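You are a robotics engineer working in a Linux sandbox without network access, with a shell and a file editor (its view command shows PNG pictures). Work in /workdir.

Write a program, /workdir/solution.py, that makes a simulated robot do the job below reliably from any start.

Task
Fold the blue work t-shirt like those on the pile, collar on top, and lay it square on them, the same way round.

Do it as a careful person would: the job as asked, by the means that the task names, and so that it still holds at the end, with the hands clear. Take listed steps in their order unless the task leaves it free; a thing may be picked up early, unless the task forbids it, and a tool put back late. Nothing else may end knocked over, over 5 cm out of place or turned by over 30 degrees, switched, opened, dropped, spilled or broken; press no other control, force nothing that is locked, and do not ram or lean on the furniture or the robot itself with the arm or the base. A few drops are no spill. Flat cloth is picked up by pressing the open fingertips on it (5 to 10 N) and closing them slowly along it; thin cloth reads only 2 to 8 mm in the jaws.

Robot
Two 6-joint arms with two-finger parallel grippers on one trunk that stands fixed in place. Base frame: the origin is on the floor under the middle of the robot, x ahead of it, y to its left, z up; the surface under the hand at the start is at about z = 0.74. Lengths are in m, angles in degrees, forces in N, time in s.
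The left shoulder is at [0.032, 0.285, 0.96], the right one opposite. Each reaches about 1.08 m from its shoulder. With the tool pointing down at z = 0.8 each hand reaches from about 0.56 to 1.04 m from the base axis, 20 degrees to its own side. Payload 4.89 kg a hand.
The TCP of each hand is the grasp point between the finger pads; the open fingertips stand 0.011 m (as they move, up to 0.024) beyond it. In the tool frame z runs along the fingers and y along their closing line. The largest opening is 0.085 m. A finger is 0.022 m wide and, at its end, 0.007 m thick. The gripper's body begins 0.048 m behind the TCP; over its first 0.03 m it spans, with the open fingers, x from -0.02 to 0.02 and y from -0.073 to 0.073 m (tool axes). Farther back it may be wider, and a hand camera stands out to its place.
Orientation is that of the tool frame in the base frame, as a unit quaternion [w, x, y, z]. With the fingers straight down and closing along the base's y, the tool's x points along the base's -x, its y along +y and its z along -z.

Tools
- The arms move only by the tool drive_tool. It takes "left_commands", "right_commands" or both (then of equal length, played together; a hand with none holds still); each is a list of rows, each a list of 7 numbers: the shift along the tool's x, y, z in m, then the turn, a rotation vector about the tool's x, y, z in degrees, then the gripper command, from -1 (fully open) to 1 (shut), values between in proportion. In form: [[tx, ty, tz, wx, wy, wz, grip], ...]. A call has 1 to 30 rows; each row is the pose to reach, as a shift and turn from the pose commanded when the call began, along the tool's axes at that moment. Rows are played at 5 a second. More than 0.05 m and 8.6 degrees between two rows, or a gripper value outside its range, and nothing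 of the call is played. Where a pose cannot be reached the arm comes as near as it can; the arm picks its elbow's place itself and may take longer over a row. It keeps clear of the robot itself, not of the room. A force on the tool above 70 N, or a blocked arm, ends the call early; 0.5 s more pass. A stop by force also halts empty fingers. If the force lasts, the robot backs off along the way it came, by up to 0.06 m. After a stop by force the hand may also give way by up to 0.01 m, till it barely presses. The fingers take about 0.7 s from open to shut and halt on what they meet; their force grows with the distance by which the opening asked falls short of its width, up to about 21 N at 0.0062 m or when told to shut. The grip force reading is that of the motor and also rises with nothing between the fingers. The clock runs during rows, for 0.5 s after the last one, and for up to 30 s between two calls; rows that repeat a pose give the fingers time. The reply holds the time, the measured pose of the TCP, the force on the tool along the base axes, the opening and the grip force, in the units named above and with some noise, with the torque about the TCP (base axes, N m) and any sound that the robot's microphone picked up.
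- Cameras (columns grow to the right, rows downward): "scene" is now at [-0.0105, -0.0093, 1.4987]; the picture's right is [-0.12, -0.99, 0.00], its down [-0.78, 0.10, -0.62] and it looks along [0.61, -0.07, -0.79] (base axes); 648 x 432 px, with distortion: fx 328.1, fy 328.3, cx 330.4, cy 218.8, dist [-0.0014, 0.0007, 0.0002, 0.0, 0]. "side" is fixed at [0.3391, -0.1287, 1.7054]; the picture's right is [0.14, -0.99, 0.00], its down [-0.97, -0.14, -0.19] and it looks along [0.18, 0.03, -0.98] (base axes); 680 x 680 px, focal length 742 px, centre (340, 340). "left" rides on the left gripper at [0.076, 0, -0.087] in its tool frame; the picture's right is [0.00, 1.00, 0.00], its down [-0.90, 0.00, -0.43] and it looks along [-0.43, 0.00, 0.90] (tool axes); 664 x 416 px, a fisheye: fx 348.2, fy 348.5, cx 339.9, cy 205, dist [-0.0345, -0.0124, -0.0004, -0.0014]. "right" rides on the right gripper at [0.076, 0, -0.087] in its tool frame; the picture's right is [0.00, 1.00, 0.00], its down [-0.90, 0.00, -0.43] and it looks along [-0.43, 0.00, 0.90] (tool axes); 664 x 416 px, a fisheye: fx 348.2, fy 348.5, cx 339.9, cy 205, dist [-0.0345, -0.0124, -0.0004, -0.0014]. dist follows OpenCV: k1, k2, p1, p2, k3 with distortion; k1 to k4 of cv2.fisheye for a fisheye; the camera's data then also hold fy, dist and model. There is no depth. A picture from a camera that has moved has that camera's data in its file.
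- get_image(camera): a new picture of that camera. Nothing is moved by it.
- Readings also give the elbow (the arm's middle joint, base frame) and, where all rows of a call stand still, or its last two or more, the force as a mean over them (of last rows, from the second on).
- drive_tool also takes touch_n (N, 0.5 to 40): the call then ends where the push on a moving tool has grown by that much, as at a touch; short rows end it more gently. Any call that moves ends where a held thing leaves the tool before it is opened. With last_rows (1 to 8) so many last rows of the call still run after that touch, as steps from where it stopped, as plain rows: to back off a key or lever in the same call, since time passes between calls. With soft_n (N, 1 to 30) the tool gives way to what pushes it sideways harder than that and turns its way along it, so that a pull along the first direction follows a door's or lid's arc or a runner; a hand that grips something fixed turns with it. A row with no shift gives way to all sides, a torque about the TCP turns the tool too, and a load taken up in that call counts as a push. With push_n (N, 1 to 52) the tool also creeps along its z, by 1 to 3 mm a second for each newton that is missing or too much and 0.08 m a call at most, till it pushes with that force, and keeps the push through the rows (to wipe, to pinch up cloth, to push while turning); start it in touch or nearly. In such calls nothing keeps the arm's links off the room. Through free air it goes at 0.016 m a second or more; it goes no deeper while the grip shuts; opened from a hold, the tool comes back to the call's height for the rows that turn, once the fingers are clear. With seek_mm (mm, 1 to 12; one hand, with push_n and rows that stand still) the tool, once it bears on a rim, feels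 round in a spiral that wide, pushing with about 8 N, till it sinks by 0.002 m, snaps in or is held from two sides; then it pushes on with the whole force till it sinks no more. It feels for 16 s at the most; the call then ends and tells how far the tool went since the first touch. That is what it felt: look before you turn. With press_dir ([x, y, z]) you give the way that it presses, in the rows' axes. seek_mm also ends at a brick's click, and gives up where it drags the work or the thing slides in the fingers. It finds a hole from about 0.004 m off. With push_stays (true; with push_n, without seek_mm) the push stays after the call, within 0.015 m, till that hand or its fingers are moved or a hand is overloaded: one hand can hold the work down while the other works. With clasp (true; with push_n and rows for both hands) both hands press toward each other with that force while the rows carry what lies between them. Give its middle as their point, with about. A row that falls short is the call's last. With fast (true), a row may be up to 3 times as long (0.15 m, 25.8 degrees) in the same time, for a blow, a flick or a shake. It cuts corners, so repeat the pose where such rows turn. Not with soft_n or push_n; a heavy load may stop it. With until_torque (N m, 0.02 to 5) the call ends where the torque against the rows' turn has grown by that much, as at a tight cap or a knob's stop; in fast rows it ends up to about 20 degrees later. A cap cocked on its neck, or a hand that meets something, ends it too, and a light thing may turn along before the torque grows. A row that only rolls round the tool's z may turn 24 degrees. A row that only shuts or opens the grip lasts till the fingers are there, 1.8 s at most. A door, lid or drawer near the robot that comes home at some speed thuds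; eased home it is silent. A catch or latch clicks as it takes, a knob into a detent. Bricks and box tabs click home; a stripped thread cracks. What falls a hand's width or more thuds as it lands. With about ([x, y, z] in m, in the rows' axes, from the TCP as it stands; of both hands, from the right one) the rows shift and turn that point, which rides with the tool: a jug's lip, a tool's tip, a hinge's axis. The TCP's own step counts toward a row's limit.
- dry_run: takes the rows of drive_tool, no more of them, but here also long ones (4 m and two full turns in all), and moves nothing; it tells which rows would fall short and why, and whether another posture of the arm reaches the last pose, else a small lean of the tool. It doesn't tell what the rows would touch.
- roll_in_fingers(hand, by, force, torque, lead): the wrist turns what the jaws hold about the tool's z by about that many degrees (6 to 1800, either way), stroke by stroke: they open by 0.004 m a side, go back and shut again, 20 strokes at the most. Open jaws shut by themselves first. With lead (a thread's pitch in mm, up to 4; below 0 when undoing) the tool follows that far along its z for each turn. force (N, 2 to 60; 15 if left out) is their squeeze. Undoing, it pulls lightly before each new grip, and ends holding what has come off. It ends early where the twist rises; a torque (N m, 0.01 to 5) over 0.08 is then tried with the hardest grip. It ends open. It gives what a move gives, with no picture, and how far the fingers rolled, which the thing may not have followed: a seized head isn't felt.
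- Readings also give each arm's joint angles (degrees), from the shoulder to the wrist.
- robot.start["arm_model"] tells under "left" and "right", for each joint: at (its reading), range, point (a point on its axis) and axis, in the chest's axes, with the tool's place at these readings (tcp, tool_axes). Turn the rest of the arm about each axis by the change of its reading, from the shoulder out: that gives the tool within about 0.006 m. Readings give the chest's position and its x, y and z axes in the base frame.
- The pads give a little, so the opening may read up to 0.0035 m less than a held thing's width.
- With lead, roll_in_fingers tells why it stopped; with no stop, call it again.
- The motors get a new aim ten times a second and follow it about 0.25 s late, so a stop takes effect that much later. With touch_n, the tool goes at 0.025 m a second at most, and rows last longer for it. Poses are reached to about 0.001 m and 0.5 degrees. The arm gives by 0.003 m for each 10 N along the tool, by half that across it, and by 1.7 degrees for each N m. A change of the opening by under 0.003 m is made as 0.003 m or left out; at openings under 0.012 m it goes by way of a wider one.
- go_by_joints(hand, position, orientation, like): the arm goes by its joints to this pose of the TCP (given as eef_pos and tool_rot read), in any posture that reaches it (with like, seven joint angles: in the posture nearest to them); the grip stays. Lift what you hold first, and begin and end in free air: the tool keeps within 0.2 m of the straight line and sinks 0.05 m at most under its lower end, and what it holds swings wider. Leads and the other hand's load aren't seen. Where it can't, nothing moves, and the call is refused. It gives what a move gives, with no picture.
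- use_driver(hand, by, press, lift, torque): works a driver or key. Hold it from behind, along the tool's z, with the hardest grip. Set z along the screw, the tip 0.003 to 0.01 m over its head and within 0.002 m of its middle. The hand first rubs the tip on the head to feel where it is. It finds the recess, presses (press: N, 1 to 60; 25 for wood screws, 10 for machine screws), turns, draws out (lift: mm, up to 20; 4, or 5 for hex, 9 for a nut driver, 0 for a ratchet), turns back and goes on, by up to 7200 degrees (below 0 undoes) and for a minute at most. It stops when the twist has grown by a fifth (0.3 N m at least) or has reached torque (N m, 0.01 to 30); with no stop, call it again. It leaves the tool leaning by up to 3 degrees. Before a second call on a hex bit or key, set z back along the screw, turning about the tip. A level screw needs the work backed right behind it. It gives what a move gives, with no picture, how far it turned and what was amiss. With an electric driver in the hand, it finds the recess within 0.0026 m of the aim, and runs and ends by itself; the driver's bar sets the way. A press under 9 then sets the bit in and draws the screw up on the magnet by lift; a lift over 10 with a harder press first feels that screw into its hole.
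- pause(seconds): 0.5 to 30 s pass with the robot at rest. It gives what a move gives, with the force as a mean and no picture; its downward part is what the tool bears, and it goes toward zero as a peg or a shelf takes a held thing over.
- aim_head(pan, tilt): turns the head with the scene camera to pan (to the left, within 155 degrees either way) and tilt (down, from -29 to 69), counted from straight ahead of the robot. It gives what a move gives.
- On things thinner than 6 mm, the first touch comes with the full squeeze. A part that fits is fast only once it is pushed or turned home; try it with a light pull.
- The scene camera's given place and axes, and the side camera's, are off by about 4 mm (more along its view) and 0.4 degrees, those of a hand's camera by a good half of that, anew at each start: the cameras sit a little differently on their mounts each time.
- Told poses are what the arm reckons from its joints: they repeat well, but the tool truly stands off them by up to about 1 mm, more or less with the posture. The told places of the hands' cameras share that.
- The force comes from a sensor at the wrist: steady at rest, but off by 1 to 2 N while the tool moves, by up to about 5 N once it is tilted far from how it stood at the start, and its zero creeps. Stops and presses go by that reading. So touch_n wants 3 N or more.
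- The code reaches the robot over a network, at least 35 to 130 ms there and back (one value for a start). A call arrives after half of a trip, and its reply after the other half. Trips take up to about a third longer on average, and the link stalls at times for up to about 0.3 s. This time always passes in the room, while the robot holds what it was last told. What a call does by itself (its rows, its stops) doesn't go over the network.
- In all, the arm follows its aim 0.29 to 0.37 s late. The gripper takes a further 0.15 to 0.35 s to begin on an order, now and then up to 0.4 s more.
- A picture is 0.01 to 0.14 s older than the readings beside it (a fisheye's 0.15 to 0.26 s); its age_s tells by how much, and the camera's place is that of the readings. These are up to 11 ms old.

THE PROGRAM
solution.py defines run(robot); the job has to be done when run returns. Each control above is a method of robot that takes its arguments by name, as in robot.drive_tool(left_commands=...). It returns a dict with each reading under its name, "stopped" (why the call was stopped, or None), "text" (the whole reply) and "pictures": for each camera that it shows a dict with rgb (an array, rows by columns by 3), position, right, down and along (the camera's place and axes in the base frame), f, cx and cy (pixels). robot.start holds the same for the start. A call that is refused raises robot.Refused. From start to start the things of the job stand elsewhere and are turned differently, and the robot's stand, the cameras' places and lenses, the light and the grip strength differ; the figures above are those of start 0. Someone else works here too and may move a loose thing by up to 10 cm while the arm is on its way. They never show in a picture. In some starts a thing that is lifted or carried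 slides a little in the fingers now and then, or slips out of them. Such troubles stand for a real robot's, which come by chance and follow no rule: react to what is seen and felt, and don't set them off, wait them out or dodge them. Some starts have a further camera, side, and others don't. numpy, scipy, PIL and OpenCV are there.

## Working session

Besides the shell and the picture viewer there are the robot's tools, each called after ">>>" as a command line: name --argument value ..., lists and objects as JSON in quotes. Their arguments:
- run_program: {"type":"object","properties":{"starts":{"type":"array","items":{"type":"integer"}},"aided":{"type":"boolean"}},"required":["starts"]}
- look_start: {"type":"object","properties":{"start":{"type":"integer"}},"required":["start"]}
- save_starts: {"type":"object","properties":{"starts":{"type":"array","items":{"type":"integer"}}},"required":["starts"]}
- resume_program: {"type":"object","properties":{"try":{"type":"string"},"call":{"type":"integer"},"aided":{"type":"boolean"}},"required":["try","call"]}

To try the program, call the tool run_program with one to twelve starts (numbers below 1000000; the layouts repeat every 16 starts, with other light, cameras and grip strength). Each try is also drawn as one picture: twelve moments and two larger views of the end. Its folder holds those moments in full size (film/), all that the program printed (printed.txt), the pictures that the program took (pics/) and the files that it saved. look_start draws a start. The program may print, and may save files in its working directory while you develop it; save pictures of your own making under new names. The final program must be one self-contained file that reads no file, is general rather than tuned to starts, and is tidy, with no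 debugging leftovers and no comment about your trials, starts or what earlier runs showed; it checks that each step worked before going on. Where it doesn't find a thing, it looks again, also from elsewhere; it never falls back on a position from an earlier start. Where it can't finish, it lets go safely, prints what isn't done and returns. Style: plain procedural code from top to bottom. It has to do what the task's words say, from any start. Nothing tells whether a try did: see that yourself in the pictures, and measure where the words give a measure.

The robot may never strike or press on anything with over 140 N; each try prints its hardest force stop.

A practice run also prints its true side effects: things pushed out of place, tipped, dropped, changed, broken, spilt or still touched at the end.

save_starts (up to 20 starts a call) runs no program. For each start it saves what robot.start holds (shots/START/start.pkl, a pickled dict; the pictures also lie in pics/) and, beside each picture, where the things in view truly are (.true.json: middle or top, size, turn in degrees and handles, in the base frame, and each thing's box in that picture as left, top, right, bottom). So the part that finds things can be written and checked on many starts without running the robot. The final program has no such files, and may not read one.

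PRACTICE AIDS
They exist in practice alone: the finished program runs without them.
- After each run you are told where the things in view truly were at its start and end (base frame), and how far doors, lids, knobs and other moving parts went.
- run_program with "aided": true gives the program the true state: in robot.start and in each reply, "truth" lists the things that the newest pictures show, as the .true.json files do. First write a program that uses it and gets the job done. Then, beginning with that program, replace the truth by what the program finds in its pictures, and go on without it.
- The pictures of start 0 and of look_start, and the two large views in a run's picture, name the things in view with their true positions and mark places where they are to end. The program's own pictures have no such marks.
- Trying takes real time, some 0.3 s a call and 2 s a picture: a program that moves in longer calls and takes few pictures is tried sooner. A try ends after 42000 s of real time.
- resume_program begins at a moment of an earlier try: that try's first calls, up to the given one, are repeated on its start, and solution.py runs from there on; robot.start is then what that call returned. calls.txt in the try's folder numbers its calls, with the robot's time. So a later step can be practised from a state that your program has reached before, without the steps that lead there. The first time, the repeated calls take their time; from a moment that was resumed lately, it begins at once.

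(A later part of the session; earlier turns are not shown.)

View /workdir/v/m0.png

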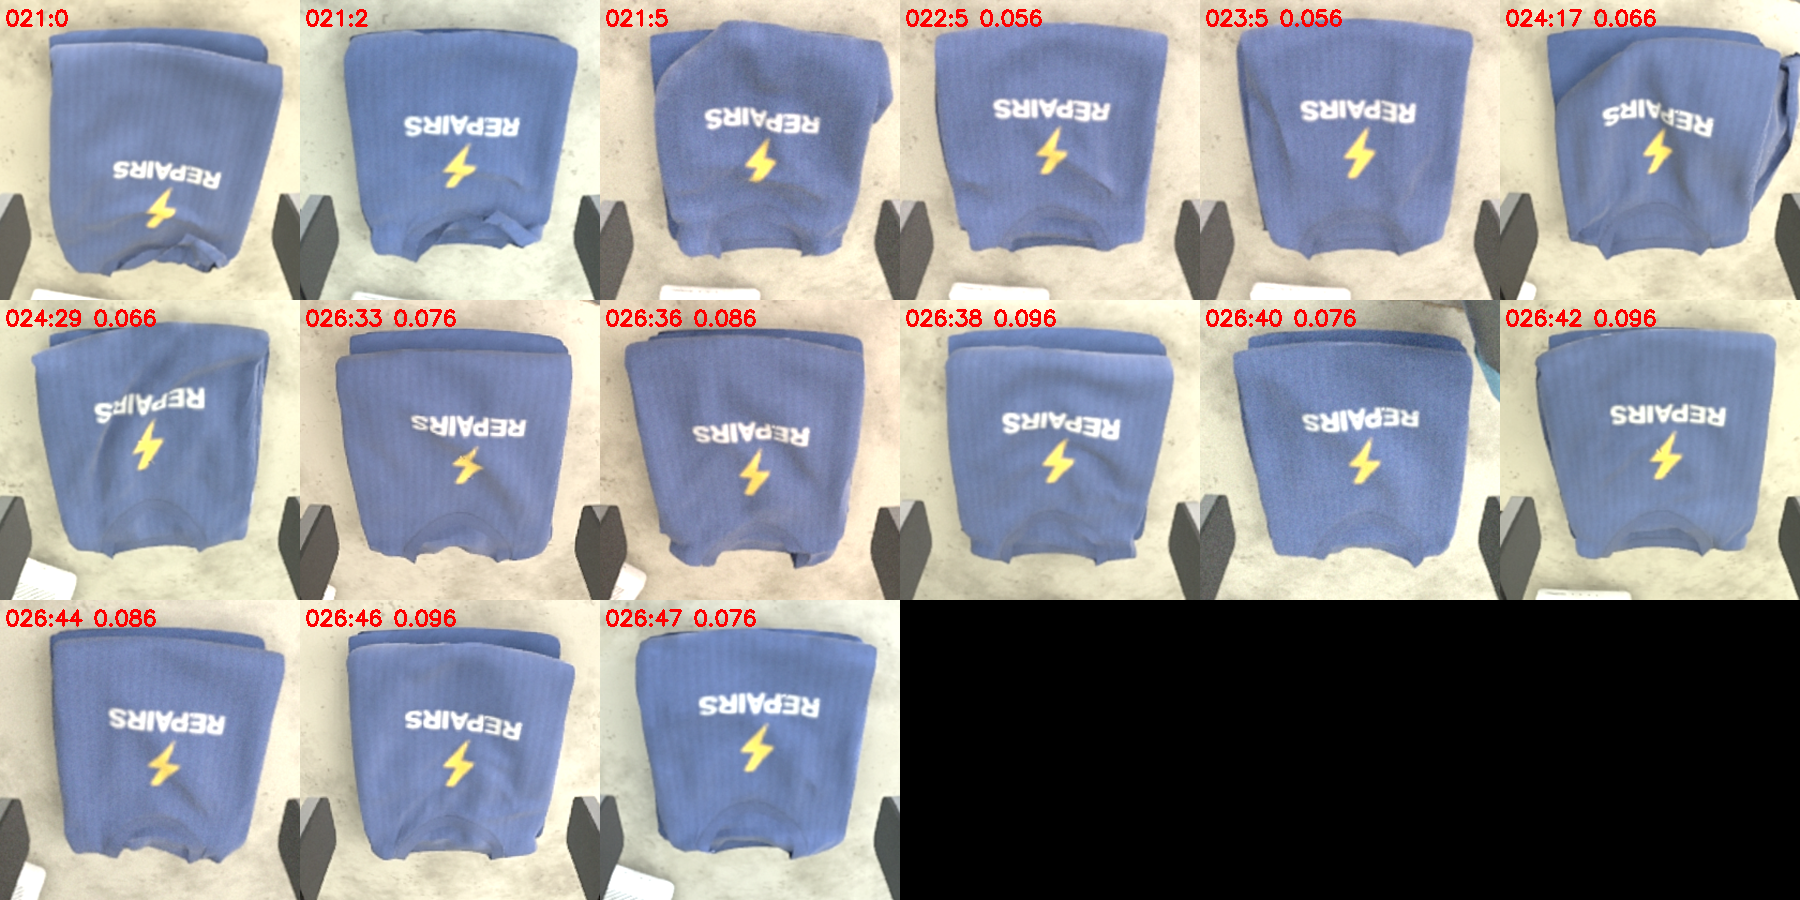

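```bash
cd /workdir && cat dev/core.py
```

```text
import time, pickle  #dbg
from itertools import islice, product

import numpy as np
import cv2
from scipy import ndimage
from scipy.spatial.transform import Rotation

HANDS = ("left", "right")
OTHER = {"left": "right", "right": "left"}
OUT = {"left": 1.0, "right": -1.0}
UP = np.array([0.0, 0.0, 1.0])
TABLE = 0.74
UPPER, FORE, OFFSET, WRIST, TOOL = 0.425, 0.392, 0.127, 0.1, 0.242
FOOT = {"left": np.array([0.06, 0.42, 0.96]), "right": np.array([0.06, -0.42, 0.96])}
BITE = 0.011
CELL = 0.003
GRID = np.stack(np.meshgrid(np.arange(0.1, 1.6, CELL), np.arange(-1.4, 1.3, CELL), indexing="ij"), -1)
TIME_LIMIT = 2000
S = {}


class Trouble(Exception):
    pass


def note(*a):  #dbg
    with open("log.txt", "a") as f:  #dbg
        print(*[np.round(x, 3).tolist() if isinstance(x, (np.ndarray, float)) else x for x in a], file=f)  #dbg


def save(name, im):  #dbg
    S["n"] = S.get("n", 0) + 1  #dbg
    cv2.imwrite(f"d{S['n']:03d}_{name}.png", im)  #dbg


# ---------------------------------------------------------------- geometry

def unit(v):
    v = np.asarray(v, float)
    return v / (np.linalg.norm(v) + 1e-12)


def heading(deg):
    return np.array([np.cos(np.radians(deg)), np.sin(np.radians(deg))])


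def bearing(v):
    return float(np.degrees(np.arctan2(v[1], v[0])))


def wrap(deg, period=360.0):
    return (deg + period / 2) % period - period / 2


def leftward(v):
    return np.array([-v[1], v[0]])


def at(xy, z):
    return np.array([xy[0], xy[1], z])


def turned(axis, deg):
    return Rotation.from_rotvec(unit(axis) * np.radians(deg)).as_matrix()


def down(yaw=0.0, tilt=0.0):
    """Tool pointing down, jaws closing across the heading yaw, fingers tilted toward that heading."""
    return turned(UP, yaw) @ turned([0, -1, 0], tilt) @ np.diag([-1.0, 1.0, -1.0])


def posture(hand, p, R):
    """Joint places of an arm for a tool pose; span is the distance from shoulder to wrist."""
    wrist = np.asarray(p) - TOOL * R[:, 2]
    d = wrist - FOOT[hand]
    pan = np.arctan2(d[1], d[0]) + OUT[hand] * np.arcsin(OFFSET / max(np.hypot(d[0], d[1]), OFFSET))
    ahead = np.array([np.cos(pan), np.sin(pan), 0.0])
    across = np.cross(UP, ahead)
    link = unit(np.cross(R[:, 2], across))
    cuff = wrist - WRIST * link
    r, h = (cuff - FOOT[hand]) @ ahead, cuff[2] - FOOT[hand][2]
    span = np.hypot(r, h)
    rise = np.arctan2(h, r) + np.arccos(np.clip((UPPER ** 2 + span ** 2 - FORE ** 2) / (2 * UPPER * span), -1, 1))
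    roll = np.degrees(np.arctan2(-R[:, 0] @ np.cross(link, R[:, 2]), -R[:, 0] @ link))
    return {"span": span, "roll": roll, "wrist": wrist, "cuff": cuff, "inward": -OUT[hand] * across,
            "elbow": FOOT[hand] + UPPER * (np.cos(rise) * ahead + np.sin(rise) * UP)}


def reaches(hand, p, R, floor=TABLE):
    """Whether an arm can take a pose with its hand above the floor and its links above the pile and clear of the walls."""
    a = posture(hand, p, R)
    if not (0.175 <= a["span"] <= 0.803 and abs(a["roll"]) < 168):
        return False
    bench = S["bench"]
    for k, (*ends, radius) in enumerate(limbs(hand, p, R, 0.045)[4:10]):
        for end in ends:
            if (end[2] - radius < (floor + 0.006 if k < 3 else PILE_TOP + 0.02) or end[0] + radius > bench.get("back", 9) - 0.02
                    or end[1] - radius < bench.get("right", -9) or np.hypot(end[0], end[1]) - radius < 0.08):
                return False
    return True


def leaned(hand, p, R, limit=90, floor=TABLE, wish=0):
    """R leaned away from the arm's foot just as far as it takes to reach p; None where p is out of reach."""
    axis = np.cross(at(np.asarray(p) - FOOT[hand], 0), UP)
    for angle in sorted(range(-30, limit + 1, 2), key=lambda a: abs(a - wish)):
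        if reaches(hand, p, turned(axis, angle) @ R, floor):
            return turned(axis, angle) @ R
    return None


def fingertip(width):
    """How far the fingertips stand beyond the TCP at this opening."""
    return np.sqrt(0.0572 ** 2 - (width / 2 - 0.0049) ** 2) - 0.0326


def limbs(hand, p, R, width):
    """The arm as capsules (end, end, radius), the four of the fingers first."""
    a = posture(hand, p, R)
    side, foot, elbow, cuff = a["inward"], FOOT[hand], a["elbow"], a["cuff"]
    half, z = width / 2, R[:, 2]
    parts = []
    for y in (R[:, 1], -R[:, 1]):
        parts += [(p + y * (half + 0.004) + z * (fingertip(width) - 0.006), p + y * (half + 0.008) - z * 0.02, 0.015),
                  (p + y * (half + 0.015) - z * 0.03, p + y * (half / 2 + 0.03) - z * 0.08, 0.024)]
    return parts + [(p - z * 0.07, p - z * 0.1, 0.035), (p - z * 0.095, p - z * 0.095 + R[:, 0] * 0.08, 0.026),
                    (a["wrist"] - z * 0.02, p - z * 0.09, 0.052), (cuff, a["wrist"], 0.06),
                    (cuff - side * OFFSET, cuff + side * 0.02, 0.058), (elbow, cuff - side * OFFSET, 0.058),
                    (elbow + side * 0.16, elbow, 0.075), (foot + side * 0.138, elbow + side * 0.131, 0.066),
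                    (foot, foot + side * 0.17, 0.075), (foot - UP * 0.15, foot, 0.08)]


def beads(parts):
    """Capsules as rows of spheres: x, y, z, radius."""
    return np.array([[*(a + (b - a) * s), r] for a, b, r in parts
                     for s in np.linspace(0, 1, int(np.linalg.norm(b - a) / (0.6 * r)) + 2)])


def gap(a, b):
    return float((np.linalg.norm(a[:, None, :3] - b[None, :, :3], axis=-1) - a[:, None, 3] - b[None, :, 3]).min())


def best_pair(options, width, before):
    """Of each hand's options (cost, place, turn) the cheapest two that keep the arms apart, also at the poses before them, or None."""
    arms = {}
    for pair in sorted(product(*(range(len(options[h])) for h in HANDS)), key=lambda ks: sum(options[h][k][0] for h, k in zip(HANDS, ks))):
        for h, k in zip(HANDS, pair):
            if (h, k) not in arms:
                arms[h, k] = [beads(limbs(h, *one, width)) for one in (options[h][k][1:], before(h, *options[h][k][1:]))]
        if all(gap(*both) > 0.02 for both in zip(*(arms[key] for key in zip(HANDS, pair)))):
            return {h: options[h][k][1:] for h, k in zip(HANDS, pair)}
    return None


# ---------------------------------------------------------------- motion

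def pose(hand):
    w, x, y, z = S["now"][hand + "_tool_rot"]
    return np.array(S["now"][hand + "_eef_pos"], float), Rotation.from_quat([x, y, z, w]).as_matrix()


def yaw_of(R):
    return bearing(R[:, 1]) - 90


def fingertips(hand):
    p, R = pose(hand)
    return p + R[:, 2] * fingertip(0.0)


def held_point(hand):
    """Where the fingertips would be if the tool stood upright about the cloth between the pads."""
    return fingertips(hand) - BITE * (pose(hand)[1][:, 2] + UP)


def opening(hand):
    return S["now"][hand + "_grip_width"]


def holds(hand):
    return S["jaw"][hand] == 0 and opening(hand) > 0.0012


def both_hold():
    return all(holds(h) for h in HANDS)


def take(reply):
    if "left_eef_pos" in reply:
        S["now"] = reply
    return reply


def play(paths, **options):
    """Play rows of (position, rotation, opening) for one or both hands; returns why it stopped, if it did."""
    count = len(next(iter(paths.values())))
    for first in range(0, count, 30):
        commands = {}
        for hand, path in paths.items():
            p0, R0 = pose(hand)
            commands[hand + "_commands"], last = [], np.zeros(3)
            for p, R, S["jaw"][hand] in path[first:first + 30]:
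                spin = Rotation.from_matrix(R0.T @ R).as_rotvec(degrees=True)
                last = spin - 360 * unit(spin) * (np.linalg.norm(spin - last) > 180)
                commands[hand + "_commands"].append([float(v) for v in (*R0.T @ (p - p0), *last, np.clip(1 - 2 * S["jaw"][hand] / 0.085, -1, 1))])
        t0 = time.time()  #dbg
        r = take(S["robot"].drive_tool(**commands, **options))
        extra = [l for l in r["text"].split("\n") if l and not l.startswith(("left_", "right_", "time_s", "chest", "head", "left joints", "right joints", "truth"))]  #dbg
        if extra: note("   >>", " / ".join(extra)[:300])  #dbg
        note(f"t={r['time_s']:.1f} n={min(30, count - first)} real={time.time() - t0:.0f}", *[f"| {h[0]} {np.round(r[h+'_eef_pos'],3)} F{r[h+'_wrist_force']} w={r[h+'_grip_width']}" for h in HANDS])  #dbg
        if r["stopped"]:
            return r["stopped"]
        if any(np.linalg.norm(pose(h)[0] - paths[h][first:first + 30][-1][0]) > 0.015 for h in paths):
            return "fell short"
    return None


def rows(ways, step):
    """Rows from the present poses through waypoints (position, rotation[, opening]), the hands in step."""
    last = {h: pose(h) for h in ways}
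    width = dict(S["jaw"])
    paths = {h: [] for h in ways}
    for k in range(len(next(iter(ways.values())))):
        legs, count = {}, 1
        for h, way in ways.items():
            (p0, R0), (p, R) = last[h], way[k][:2]
            width[h] = way[k][2] if len(way[k]) > 2 else width[h]
            spin = Rotation.from_matrix(R0.T @ R).as_rotvec()
            rolls = [posture(h, p0 + (p - p0) * s, R0 @ Rotation.from_rotvec(spin * s).as_matrix())["roll"] for s in (0, 0.5, 1)]
            if abs(rolls[1] - (rolls[0] + rolls[2]) / 2) > 130:
                spin -= 2 * np.pi * unit(spin)
            count = max(count, int(np.ceil(max(np.linalg.norm(p - p0) / step, np.degrees(np.linalg.norm(spin)) / max(7.8, 170 * step)))))
            legs[h], last[h] = (p0, R0, p, spin), (p, R)
        for h, (p0, R0, p, spin) in legs.items():
            paths[h] += [(p0 + (p - p0) * s, R0 @ Rotation.from_rotvec(spin * s).as_matrix(), width[h])
                         for s in np.arange(1, count + 1) / count]
    return paths


def move(ways, step=0.045, rest=0, **options):
    """Go through the waypoints in rows of this length and wait there for some rows; returns why it stopped, if it did."""
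    paths = {h: path + path[-1:] * rest for h, path in rows(ways, step).items()}
    why = play(paths, **options, **({"fast": True} if step > 0.046 else {}))
    if why in ("fell short",) or (why and "left the tool" in why):
        why = play(rows({h: way[-1:] for h, way in ways.items()}, min(step, 0.045)), **options)
    return why


def room_along(ways):
    """The least room between the arms on the way through waypoints for both hands."""
    paths = rows(ways, 0.05)
    return min(gap(*(beads(limbs(h, *row)) for h, row in zip(HANDS, both))) for both in zip(*(paths[h] for h in HANDS)))


def park(hand):
    """A pose beside the work from which the arm hides little of the bench."""
    return (*spot(hand, [0.42, 0.62 if hand == "left" else -0.4, 1.05]), 0.045)


def travel(goals, clear=0.12, rest=1):
    """Raise open hands clear of the cloth and bring them to their goals (place, turn, opening) so that the arms keep apart."""
    options = {}
    for h in HANDS:
        p, R = pose(h)
        high = p + R[:, 2] * max(TABLE + clear - p[2], 0) / min(R[2, 2], -0.5)
        risen = (high, next(turn for turn in (leaned(h, high, R), R) if turn is not None))
        if h in goals:
            options[h] = [[risen, via, goals[h]] for via in (goals[h], risen, park(h))]
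        else:
            options[h] = [[(p, R)] * 3] + [[risen, park(h), park(h)]] * (not holds(h))
    best, most = None, -np.inf
    for ks in sorted(product(*(range(len(options[h])) for h in HANDS)), key=sum):
        ways = {h: options[h][k][:3 if any(ks) else 2] for h, k in zip(HANDS, ks)}
        room = room_along(ways)
        if room > most + 0.002:
            best, most = {h: ways[h] for h, k in zip(HANDS, ks) if k or h in goals}, room
        if most > 0.015:
            break
    if most <= 0.015 or any(ks): note("travel", ks, most)  #dbg
    if most < min(0.002, room_along({h: [pose(h)] for h in HANDS}) - 0.002):
        raise Trouble("the arms are in each other's way")
    return move(best, step=0.08, rest=rest)


def spot(hand, p, yaw=0.0, wish=0):
    """A pose at p with the tool as upright as the arm's reach allows, drawn in where p is too far."""
    p = np.asarray(p, float)
    for _ in range(60):
        R = leaned(hand, p, down(yaw), wish=wish)
        if R is not None:
            return p, R
        p = p + 0.01 * unit(FOOT[hand] + [0.45, 0, 0] - p)
    raise Trouble("a place is out of reach")


def carrying(tips, turns, toward, wish=0, floor=TABLE, last=None):
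    """Poses that bring both shut hands' held points to these places, coming from the last ones, or None.

    The tools keep these turns but for a lean toward a direction, as near the wish as reach and room allow."""
    def halfway(h, p, R):
        return ((p + last[h][0]) / 2, Rotation.from_matrix([R, last[h][1]]).mean().as_matrix()) if last else (p, R)

    def gets_there(h, p, R):
        if R[2, 2] > -0.3 or not reaches(h, p, R, floor):
            return False
        way = [posture(h, *one) for one in (last[h] if last else (p, R), halfway(h, p, R), (p, R))]
        return way[1]["span"] < 0.81 and np.ptp([a["roll"] for a in way]) < 150

    toward, options = at(toward, 0), {}
    for h in HANDS:
        if np.linalg.norm(tips[h] - FOOT[h]) > 1.14:
            return None
        leans = [(abs(tip - wish) + abs(bank), turned(np.cross(UP, toward), tip) @ turned(toward, bank) @ turns[h])
                 for tip, bank in product(range(-60, 61, 10), repeat=2)]
        leans = [(cost + (0.5 * np.degrees(np.arccos(min(R[:, 2] @ last[h][1][:, 2], 1))) if last else 0), tips[h] + BITE * UP - R[:, 2] * (fingertip(0.0) - BITE), R) for cost, R in leans]
        options[h] = list(islice((o for o in sorted(leans, key=lambda o: o[0]) if gets_there(h, *o[1:])), 40))
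    return best_pair(options, 0.03, halfway)


def route(start, stations):
    """The poses of both hands at these stations, each given as for carrying, coming from the start's; None if there is no way."""
    poses = [start]
    for station in stations:
        poses.append(carrying(*station, last=poses[-1]))
        if poses[-1] is None:
            return None
    return {h: [both[h] for both in poses[1:]] for h in HANDS}


def carry(stations, step=0.045, rest=0):
    """Take both hands through these stations; they have to get there and still hold the cloth."""
    ways = route({h: pose(h) for h in HANDS}, stations)
    if ways is None:
        raise Trouble("a place is out of reach")
    if move(ways, step, rest) or not both_hold():
        raise Trouble("the cloth was lost on the way")


def set_jaws(hands, width):
    return play({h: [(*pose(h), width)] for h in hands})


# ---------------------------------------------------------------- pictures

def project(pic, points):
    d = (points - np.asarray(pic["position"])).astype(np.float32)
    x, y, z = (d @ np.asarray(pic[k], np.float32) for k in ("right", "down", "along"))
    k = pic.get("dist")
    if pic.get("model") == "fisheye":
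        r = np.hypot(x, y) + 1e-9
        t = np.arctan2(r, z)
        s = t * np.polyval([k[3], k[2], k[1], k[0], 1], t * t) / r
        u, v, ok = x * s, y * s, t < 0.98
    else:
        u, v = x / np.maximum(z, 0.02), y / np.maximum(z, 0.02)
        r2 = u * u + v * v
        ok = (z > 0.02) & (r2 < 4)
        if k is not None:
            s = np.polyval([k[4], k[1], k[0], 1], r2)
            u, v = u * s + 2 * k[2] * u * v + k[3] * (r2 + 2 * u * u), v * s + k[2] * (r2 + 2 * v * v) + 2 * k[3] * u * v
    u, v = u * pic["f"] + pic["cx"], v * pic.get("fy", pic["f"]) + pic["cy"]
    height, width = pic["rgb"].shape[:2]
    return u, v, ok & (u >= 1) & (v >= 1) & (u <= width - 2) & (v <= height - 2)


def rays(pic, u, v):
    x, y = (u - pic["cx"]) / pic["f"], (v - pic["cy"]) / pic.get("fy", pic["f"])
    z = np.ones_like(x)
    if pic.get("model") == "fisheye":
        k, t = pic["dist"], np.linspace(0, 1.4, 200)
        r = np.hypot(x, y) + 1e-9
        t = np.interp(r, t * np.polyval([k[3], k[2], k[1], k[0], 1], t * t), t)
        x, y, z = x / r * np.sin(t), y / r * np.sin(t), np.cos(t)
    d = np.stack([x, y, z], -1) @ np.array([pic["right"], pic["down"], pic["along"]])
    return d / np.linalg.norm(d, axis=-1, keepdims=True)


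def behind_arms(pic, camera):
    """The pixels that show the robot's own arms."""
    height, width = pic["rgb"].shape[:2]
    d = rays(pic, *np.meshgrid(np.arange(1.5, width, 4), np.arange(1.5, height, 4))).astype(np.float32)
    hit = np.zeros(d.shape[:2], bool)
    for hand in HANDS:
        parts = limbs(hand, *pose(hand), opening(hand))
        for bead in beads(parts[:5] if hand == camera else parts):
            c = (bead[:3] - pic["position"]).astype(np.float32)
            hit |= d @ c > np.sqrt(max(c @ c - bead[3] ** 2, 0))
    return cv2.resize(hit.astype(np.uint8), (width, height), interpolation=cv2.INTER_NEAREST) > 0


def picture(camera, reply=None):
    """A picture with its blue cloth, the yellow and white of the print on it, and the arms marked."""
    reply = reply or take(S["robot"].get_image(camera=camera))
    for t in reply.get("truth", []):  #dbg
        if t["name"].startswith("blue"): S["truth"] = t; note("   truth", camera, t.get("own_corners"), t.get("neck"), t.get("lies_open"), t.get("top_z"))  #dbg
    S["piletruth"] = [(t["centre"], t["yaw"] + 90) for t in reply.get("truth", []) if t["name"].startswith("folded")]  #dbg
    pic = dict(reply["pictures"][camera])
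    tone = np.log(cv2.GaussianBlur(pic["rgb"].astype(np.float32), (0, 0), 0.9) + 4)
    blue, green = tone[..., 2] - tone[..., 1], tone[..., 1] - tone[..., 0]
    cloth = ((blue - 0.6 * green > 0.08) & (blue > 0.11)).astype(np.uint8)
    pic["arms"] = behind_arms(pic, camera).astype(np.uint8)
    pic["cloth"] = ndimage.binary_fill_holes(cv2.morphologyEx(cloth, cv2.MORPH_OPEN, np.ones((3, 3), np.uint8))).astype(np.uint8)
    if camera != "side": S["pk"] = S.get("pk", 0) + 1; pickle.dump({"now": {k: v for k, v in S["now"].items() if k not in ("pictures", "truth", "text")}, "camera": camera, "pile": S["pile"], "bench": S["bench"], "truth": S.get("truth"), "pos": pic["position"], "piletruth": S.get("piletruth"), "pic": {**reply["pictures"][camera], "rgb": cv2.imencode(".png", pic["rgb"])[1]}}, open(f"p{S['pk']:03d}_{camera}.pkl", "wb")); note("   pic", S["pk"], camera)  #dbg
    pic["tone"] = np.stack([tone[..., 1], green, blue], -1)
    return pic


def head_picture(point):
    d = np.asarray(point, float) - S["eye"]
    tilt = np.clip(np.degrees(np.arctan2(-d[2], np.hypot(d[0], d[1]))), -25, 68)
    if np.hypot(bearing(d) - S["gaze"][0], tilt - S["gaze"][1]) > 4:
        S["gaze"] = (bearing(d), float(tilt))
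        take(S["robot"].aim_head(pan=S["gaze"][0], tilt=S["gaze"][1]))
    return picture("scene")


def level(xy, z):
    return np.concatenate([xy, np.full(xy.shape[:-1] + (1,), z)], -1)


def lookup(pic, points):
    """For a sheet of points in the room: where the picture shows cloth, where it shows anything, and the tones."""
    u, v, ok = project(pic, points)
    u, v = u.astype(np.float32), v.astype(np.float32)
    seen = ok & (cv2.remap(pic["arms"] * 255, u, v, cv2.INTER_LINEAR) == 0)
    cloth = seen & (cv2.remap(pic["cloth"] * 255, u, v, cv2.INTER_LINEAR) > 127)
    return cloth, seen, cv2.remap(pic["tone"], u, v, cv2.INTER_LINEAR)


def blobs(mask, least):
    """The filled patches of a mask with at least so many cells, largest first."""
    labels, count = ndimage.label(ndimage.binary_fill_holes(mask))
    sizes = np.bincount(labels.ravel(), minlength=count + 1)
    return [labels == k for k in np.argsort(-sizes) if k and sizes[k] >= least]


def grown(mask, cells):
    return cv2.dilate(mask.astype(np.uint8), cv2.getStructuringElement(cv2.MORPH_ELLIPSE, (2 * cells + 1,) * 2)) > 0


def cell_of(xy):
    return tuple(np.clip(np.round((np.asarray(xy)[:2] - GRID[0, 0]) / CELL).astype(int), 0, np.array(GRID.shape[:2]) - 1))


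def time_left():
    return S["now"]["time_s"] < S["until"]


def begin(robot):
    S.clear()
    S.update(robot=robot, now=robot.start, gaze=(999.0, 999.0), bench={}, pile=None, home=None, stacked=False, tried=[])
    S["jaw"] = {h: opening(h) if opening(h) > 0.015 else 0.0 for h in HANDS}
    S["eye"] = np.array([-0.03, 0.0, 1.48])


def topview(name, pic, marks=(), lines=(), z=TABLE + 0.004, other=None):  #dbg
    im, best = np.zeros(GRID.shape[:2] + (3,), "u1"), np.full(GRID.shape[:2], 99.0)  #dbg
    for q in [pic] + [other] * (other is not None):  #dbg
        u, v, ok = project(q, level(GRID, z))  #dbg
        u[~ok] = -9  #dbg
        cost = np.linalg.norm(level(GRID, z) - q["position"], axis=-1) + 100 * ~ok + 5 * cv2.remap(q["arms"], u.astype("f4"), v.astype("f4"), cv2.INTER_NEAREST)  #dbg
        im[cost < best] = cv2.remap(q["rgb"][..., ::-1].copy(), u.astype("f4"), v.astype("f4"), cv2.INTER_LINEAR)[cost < best]  #dbg
        best = np.minimum(best, cost)  #dbg
    for m in marks: cv2.circle(im, tuple(int(x) for x in cell_of(m)[::-1]), 3, (0, 0, 255), 1)  #dbg
    for l in lines: cv2.polylines(im, [np.array([cell_of(m)[::-1] for m in l], np.int32)], True, (0, 255, 255), 1)  #dbg
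    save(name, im[:400, 130:830][::-1, ::-1])  #dbg
```

```bash
cd /workdir && cat dev/shape.py dev/survey.py dev/grip.py
```

```text
# ---------------------------------------------------------------- the shirt's shape

# Half of the flat shirt's outline from the middle of the neck to the middle of the hem: across, down from the top.
PATTERN = np.array([(0, 0.018), (0.025, 0.016), (0.05, 0.01), (0.072, 0), (0.21, 0.064), (0.372, 0.155), (0.3, 0.277),
                    (0.24, 0.262), (0.238, 0.675), (0, 0.675)])
HALF_BODY, LENGTH = PATTERN[-2]
FOLDED_WIDTH, FOLDED_LENGTH, PILE_TOP = 0.286, 0.372, TABLE + 0.04
# The sides are folded in somewhat farther than on the pile, since they widen again while the shirt hangs.
STRIP = 0.268
# From the top of a shirt to the lowest point of its collar, and to the middle of the folded shirt.
COLLAR_DEPTH, COLLAR_END = 0.105, 0.188


def along_line(corners, gap):
    """Evenly spaced points on a chain of straight lines."""
    run = np.concatenate([[0], np.cumsum(np.linalg.norm(np.diff(corners, axis=0), axis=1))])
    s = np.linspace(0, run[-1], int(run[-1] / gap) + 1)
    return np.stack([np.interp(s, run, corners[:, k]) for k in (0, 1)], -1)


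def both_halves(points):  #dbg
    return np.concatenate([points[::-1] * [-1, 1], points])  #dbg


def placed(points, fit):
    """Pattern points on the bench for a fit (x, y of the top's middle, bearing toward the hem)."""
    points, toward = np.asarray(points, float), heading(fit[2])
    return np.asarray(fit[:2]) + points[..., :1] * leftward(toward) + points[..., 1:] * toward


def outline(shirt):
    contour = max(cv2.findContours(shirt.astype(np.uint8), cv2.RETR_EXTERNAL, cv2.CHAIN_APPROX_NONE)[0], key=len)[:, 0]
    points = ndimage.gaussian_filter1d(GRID[contour[:, 1], contour[:, 0]], 1.0, axis=0, mode="wrap")
    return along_line(np.concatenate([points, points[:1]]), 0.004)[:-1]


def bends(edge, reach=5):
    """The angle by which the outline turns at each point, positive at outer corners."""
    before, after = edge - np.roll(edge, reach, 0), np.roll(edge, -reach, 0) - edge
    return np.degrees(np.arctan2(before[:, 0] * after[:, 1] - before[:, 1] * after[:, 0], (before * after).sum(1)))


def match_collar(shirt, seen, guess, across):
    """The fit, near a guess, at which this stretch of the top edge lies on the outline, and how far it is off."""
    edge = (shirt ^ grown(shirt, 1)) & ~grown(~seen, 1)
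    depth = (ndimage.distance_transform_edt(~edge) * np.where(shirt, 1, -1) - 0.5) * CELL
    line = along_line(np.concatenate([PATTERN[5:0:-1] * [-1, 1], PATTERN[:6]]), 0.008)
    line = line[(line[:, 0] > across[0]) & (line[:, 0] < across[1])]
    points, wanted = np.concatenate([line, line + [0, 0.012]]), np.repeat([0, 0.011], len(line))
    best = np.array(guess, float)
    for reach, step, turn in ((0.11, 0.005, 4.0), (0.006, 0.001, 0.5)):
        shifts = np.stack(np.meshgrid(*[np.arange(-reach, reach + 1e-6, step)] * 2), -1).reshape(-1, 2)
        found = []
        for angle in best[2] + turn * np.arange(-8, 9):
            cells = (placed(points, [*best[:2], angle]) + shifts[:, None] - GRID[0, 0]) / CELL
            miss = np.minimum(np.abs(ndimage.map_coordinates(depth, cells.transpose(2, 0, 1), order=1, cval=-1) - wanted), 0.01).mean(1)
            found.append((miss.min(), *(best[:2] + shifts[miss.argmin()]), angle))
        error, *best = min(found)
    return np.array(best), error


def top_edge(across):
    return float(np.interp(abs(across), *PATTERN[:6].T))


def print_on(cloth, seen, tone):
    """The cells of the light print within a patch of cloth."""
    inner = ~grown(~cloth, 3) & seen
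    return inner & (tone[..., 0] > np.median(tone[..., 0][cloth]) + 0.55)


def edge_scan(pic, starts, way, z=TABLE + 0.004, reach=0.2):
    """Where lines from these points along way leave the cloth; lines that the picture does not settle are dropped."""
    steps = np.arange(0, reach + 0.03, 0.001)
    cloth, seen, _ = lookup(pic, level(starts[:, None] + steps[:, None] * way, z))
    bare = ndimage.minimum_filter1d(seen, 11, axis=1, origin=-5) & ndimage.minimum_filter1d(~cloth, 31, axis=1, origin=-15)
    ends = bare.argmax(1)
    good = bare.any(1) & (ends > 3) & cloth[np.arange(len(starts)), ends - 2]
    return (starts + steps[ends, None] * way)[good]


def edge_line(points, way):
    """A straight line through most of these points, running along way: (point, direction)."""
    if len(points) < 4:
        raise Trouble("an edge of the cloth is not in sight")
    s, d = points @ way, points @ leftward(way)
    i, j = np.triu_indices(len(s), len(s) // 3)
    slope = np.median((d[j] - d[i]) / (s[j] - s[i]))
    return way * s.mean() + leftward(way) * np.median(d - slope * (s - s.mean())), unit(way + slope * leftward(way))


def hem_line(pic, fit, start, end):
    toward = heading(fit[2])
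    return edge_line(edge_scan(pic, placed(between([start, LENGTH - 0.1], [end, LENGTH - 0.1], 20), fit), toward), leftward(toward))


def crossing(first, second):
    return first[0] + first[1] * np.linalg.solve(np.column_stack([first[1], -second[1]]), second[0] - first[0])[0]


def between(a, b, count=12):
    return np.linspace(a, b, count)


# ---------------------------------------------------------------- the bench and what is on it

def bench_edges(pic, seed):
    """Note the first long, straight colour edges in each direction from a point on the bench."""
    cloth, seen, tone = lookup(pic, level(GRID, TABLE))
    tone = cv2.GaussianBlur(tone * np.float32([1, 4, 2]), (0, 0), 1)
    tone[grown(cloth | ~seen, 7)] = np.nan
    i, j = cell_of(seed)
    for name, axis, way in (("front", 0, -1), ("back", 0, 1), ("right", 1, -1), ("left", 1, 1)):
        band = tone[:, max(j - 100, 0):j + 100] if axis == 0 else tone[max(i - 50, 0):i + 130].transpose(1, 0, 2)
        jumps = np.linalg.norm(band[6:] - band[:-6], axis=-1)
        strong = np.nan_to_num(jumps) > 0.22
        valid = np.isfinite(jumps).sum(1)
        edge = (valid > 30) & (strong.sum(1) > np.maximum(0.6 * valid, 0 if name == "left" else 50))
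        order = np.arange((i, j)[axis], len(jumps)) if way > 0 else np.arange((i, j)[axis] - 6, -1, -1)
        blind = np.cumsum(valid[order] <= 30) * CELL
        found = order[edge[order] & (blind < 0.03)]
        if len(found):
            value = GRID[0, 0, axis] + (found[0] + 3 + 2 * way) * CELL
            S["bench"][name] = (min if way > 0 else max)(value, S["bench"].get(name, value))


def box_of(points):
    """Middle, long axis, length and width of the smallest rectangle round some points."""
    middle, size, angle = cv2.minAreaRect(np.asarray(points, np.float32))
    return np.array(middle, float), heading(angle + (90 if size[0] < size[1] else 0)), max(size), min(size)


def pile_fit(patch, views):
    """The pile's middle and the bearing of its collar end, toward which the yellow of the print lies from the white."""
    middle, axis = box_of(GRID[patch])[:2]
    _, seen, tone = max(views, key=lambda v: print_on(patch, *v[1:]).sum() if (v[1] & patch).sum() > 0.7 * patch.sum() else 0)
    light = print_on(patch, seen, tone)
    if light.sum() < 20:
        raise Trouble("the print on the pile is not in sight")
    blue = tone[..., 2][light]
    lead = -np.mean((blue - blue.mean()) * (GRID[light] @ axis))
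    note("lead", lead, light.sum())  #dbg
    return np.array([*middle, bearing(axis * np.sign(lead))])


def survey():
    """Find the bench's edges, the pile and the loose shirt; returns the place of the shirt."""
    pics = [picture(c, S["robot"].start) for c in ("scene", "left", "right") if c in S["robot"].start["pictures"]]
    scenes = pics[:1]
    ways = {"left": [park("left")], "right": [(*spot("right", [0.5, -0.3, 1.2]), 0.045)]}
    for attempt in range(6):
        move(ways)
        scenes += [head_picture([0.7, y, TABLE]) for y in (0.4, -0.35)]
        pics += scenes[-2:] + [picture("right")]
        views = [lookup(pic, level(GRID, TABLE + 0.02)) for pic in pics]
        seen = np.any([v[1] for v in views], 0)
        cloth = seen & np.all([v[0] | ~v[1] for v in views], 0)
        found = blobs(cloth, 0.004 / CELL ** 2)
        whole = [b for b in found if (grown(b, 3) & ~seen).sum() < 60 and b.sum() * CELL ** 2 > 0.02]
        fill = [b.sum() * CELL ** 2 / np.prod(box_of(GRID[b])[2:]) for b in whole]
        note("survey", [(np.round(GRID[b].mean(0), 3).tolist(), round(b.sum() * CELL ** 2, 3)) for b in found], np.array(fill))  #dbg
        if len(whole) >= 2 and max(fill) > 0.85:
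            S["pile"] = pile_fit(whole.pop(int(np.argmax(fill))), views)
            heap = GRID[whole[0]].mean(0)
            for pic in scenes:
                bench_edges(pic, heap)
            note("pile", S["pile"], "bench", {k: round(float(v), 3) for k, v in S["bench"].items()})  #dbg
            if {"front", "back", "left"} <= set(S["bench"]):
                return heap
        unseen = [grown(b, 3) & ~seen for b in found]
        unseen = [GRID[u].mean(0) for u in unseen if u.sum() >= 60]
        goal = unseen[0] if unseen else np.array([0.55, (-0.6, 0.0)[attempt % 2]])
        ways = {"right": [spot("right", at(goal + [0.05, 0], 1.15))], "left": [spot("left", [0.55, (0.3, 0.7)[attempt % 2], 1.1])]}
        if attempt == 2:
            pics = []
    raise Trouble("the shirt, the pile and the bench were not all found")


# ---------------------------------------------------------------- taking hold of cloth

ANY_TIP = 0.1


def left_end(pile):
    return placed([FOLDED_WIDTH / 2, 0], pile)[1] + FOLDED_LENGTH / 2 * abs(heading(pile[2])[1])


def work_y(span):
    """Where along the bench something so wide lies clear of the pile and best in reach of both hands."""
    return float(max(min(0.0, S["bench"]["left"] - 0.1 - span / 2), left_end(S["pile"]) + 0.04 + span / 2))


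def on_pile(xy):
    """The places on the bench that the pile covers or hides from the head."""
    d, axis = xy - S["pile"][:2], heading(S["pile"][2])
    return (np.abs(d @ axis - 0.03) < FOLDED_LENGTH / 2 + 0.06) & (np.abs(d @ leftward(axis) + 0.02) < FOLDED_WIDTH / 2 + 0.05)


def on_bench(xy):
    bench = S["bench"]
    return (xy[..., 0] > bench["front"] - 0.1) & (xy[..., 0] < bench["back"] + 0.2) & (xy[..., 1] < bench["left"] + 0.05) & ~on_pile(xy)


def shirt_in(pic):
    """The shirt's patch on the bench (or None), the cells that the picture shows, and their tones."""
    cloth, seen, tone = lookup(pic, level(GRID, TABLE + 0.004))
    free = on_bench(GRID)
    found = blobs(cloth & free, 0.004 / CELL ** 2)
    return (found[0] if found else None), seen & free, tone


def see_shirt(near):
    """The shirt on the bench as the head sees it."""
    for y in (near[1], near[1] + 0.4, near[1] - 0.4):
        pic = head_picture([near[0], y, TABLE])
        shirt, seen, tone = shirt_in(pic)
        if shirt is not None:
            S["dbgpic"] = pic  #dbg
            S["shirt"] = GRID[shirt].mean(0)
            return shirt, seen, tone
    raise Trouble("the shirt is not in sight")


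def farthest(points, way, depth=0.012):
    along = points @ way
    return points[(along > along.max() - depth) & (np.linalg.norm(points - points[along.argmax()], axis=1) < 0.04)].mean(0)


def touching(xy, R, width, up):
    """The TCP's place when the lowest point of the fingertips is so far above the bench at xy."""
    return at(xy, TABLE + up + 0.011 * abs(R[2, 0])) - R[:, 2] * fingertip(width)


def grasps(hand, xy, yaw, leeway, exact=False):
    """The ways in which a hand can put both fingertips on the bench at xy, the jaws closing about across yaw."""
    pan, found = bearing(xy - FOOT[hand][:2]), []
    pan = yaw if exact else pan + np.clip(wrap(yaw_of(pose(hand)[1]) - pan), -45, 45)
    for turn in range(-leeway, leeway + 1, 15):
        for tilt in range(-40, 41, 10):
            R = down(pan + wrap(yaw + turn - pan, 180), tilt)
            if xy[0] - 0.03 * abs(R[0, 1]) > S["bench"]["front"] + 0.005 and all(reaches(hand, touching(xy, R, 0.04, up), R) for up in (0, 0.12)):
                found.append((abs(turn) + 1.2 * abs(tilt), touching(xy, R, 0.04, 0.03), R))
    return found


def grasp_turns(targets, leeway, ways=None, yaws=None):
    """Places and turns of the tools for the targets (point, inward) at which the arms keep apart, or None."""
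    places = {h: np.maximum(target[0], [S["bench"]["front"] + (0.037 if ways else 0.018), -9]) for h, target in targets.items()}
    options = {h: [(0, *pose(h))] for h in HANDS}
    for h, inner in toward_other(places).items():
        options[h] = grasps(h, places[h] + (0.0 if ways else 0.018) * inner, yaws[h] if yaws else bearing(ways[h]) + 90 if ways else bearing(targets[h][1]), leeway, bool(yaws))
    poses = best_pair(options, 0.045, lambda h, p, R: (p + 0.09 * UP * (h in targets), R))
    return poses and {h: (places[h], poses[h][1]) for h in targets}


def hover(goals, width):
    """Bring open hands above their goals (place, turn)."""
    return travel({h: (touching(xy, R, width, 0.12), R, width) for h, (xy, R) in goals.items()})


def toward_other(places):
    """For two hands at work close together, the way from each to the other; else nothing."""
    near = len(places) == 2 and np.linalg.norm(places["left"] - places["right"]) < 0.3
    return {h: unit(places[OTHER[h]] - places[h])[:2] if near else np.zeros(2) for h in places}


def pinch(goals, width, inner, raised=0.0):
    """Press the open fingertips on the cloth and close them along the bench; a finger on a hand's inner side stays in place."""
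    if move({h: [(touching(xy, R, width, up + raised), R, width) for up in (0.04, 0.008, 0.002, -0.001)] for h, (xy, R) in goals.items()}):
        return
    parts = (0.75, 0.5, 0.25, 0.0, 0.0) if any(inner[h].any() for h in goals) else (0.6, 0.0)
    if play({h: [(touching(xy + inner[h] * width * (1 - s) / 2, R, s * width, raised - 0.001 * (s > 0)), R, s * width) for s in parts] for h, (xy, R) in goals.items()}):
        set_jaws(goals, 0.0)


def close_look(hand, point, inward, corner):
    """Where the hand's camera finds an edge or a corner that was seen from afar: (point, inward) or None."""
    pic = picture(hand)
    steps = np.arange(-0.12, 0.12, 0.0015)
    area = point + np.stack(np.meshgrid(steps, steps, indexing="ij"), -1)
    near = (np.linalg.norm(area - point, axis=-1) < corner + 0.02) & (area[..., 0] > S["bench"]["front"])
    found = corner and blobs(lookup(pic, level(area, TABLE + 0.004))[0] & near, 150)
    if found:
        points = area[found[0]]
        end = farthest(points, -inward, 0.004)
        if np.linalg.norm(end - point) < corner:
            return end, unit(points[np.linalg.norm(points - end, axis=1) < 0.035].mean(0) - end)
    if 0 < corner < ANY_TIP:
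        return None
    ends = edge_scan(pic, between(*(point + 0.06 * inward + s * leftward(inward) for s in (-0.012, 0.012)), 7), -inward, reach=0.11)
    return (np.median(ends, 0), inward) if len(ends) > 2 else None


def take_hold(targets, leeway=90, width=0.04, inset=0.014, ways=None, yaws=None, least=0.0):
    """Pinch with each hand its target (point on the outline, inward, search radius for a corner or 0 for an edge), at least so thick.

    The jaws close along the edge, or else along the hand's way, which makes the pinch a hinge."""
    for deeper in (0.0, 0.004, 0.008):
        goals = grasp_turns(targets, leeway, ways, yaws)
        if not goals:
            note("no grasp", targets)  #dbg
            return False
        let_go(targets)
        if hover(goals, max(width, 0.045)):
            return False
        found = {h: close_look(h, *target) for h, target in targets.items()}
        for h in targets: note("target", h, *targets[h], "->", *(found[h] or ()))  #dbg
        if not all(found.values()):
            return False
        for h, (point, inward) in found.items():
            depth = inset / max(inward @ ways[h], 0.7) if ways else inset + 0.004 * (targets[h][2] > 0)
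            found[h] = (point + inward * (depth + deeper), inward)
        goals = grasp_turns(found, leeway, ways, yaws)
        if not goals:
            return False
        pinch(goals, width, ways or toward_other({h: xy for h, (xy, _) in goals.items()}))
        targets = {h: target for h, target in targets.items() if not holds(h) or opening(h) < least}
        if not targets:
            return True
    return False


def let_go(hands):
    if any(S["jaw"][h] < 0.02 for h in hands):
        set_jaws(hands, 0.045)


def withdraw(hands):
    """Open, rise clear of the cloth and go aside."""
    let_go(hands)
    travel({h: park(h) for h in hands}, 0.16, 0)


def look_along(fit, stations, width, height=0.27):
    """The hands' pictures from above the shirt, so far down from its top, looking toward the collar."""
    let_go(stations)
    travel({h: (*spot(h, at(placed(place, fit), TABLE + height), fit[2] + 180), width) for h, place in stations.items()})
    return {h: picture(h) for h in stations}
```

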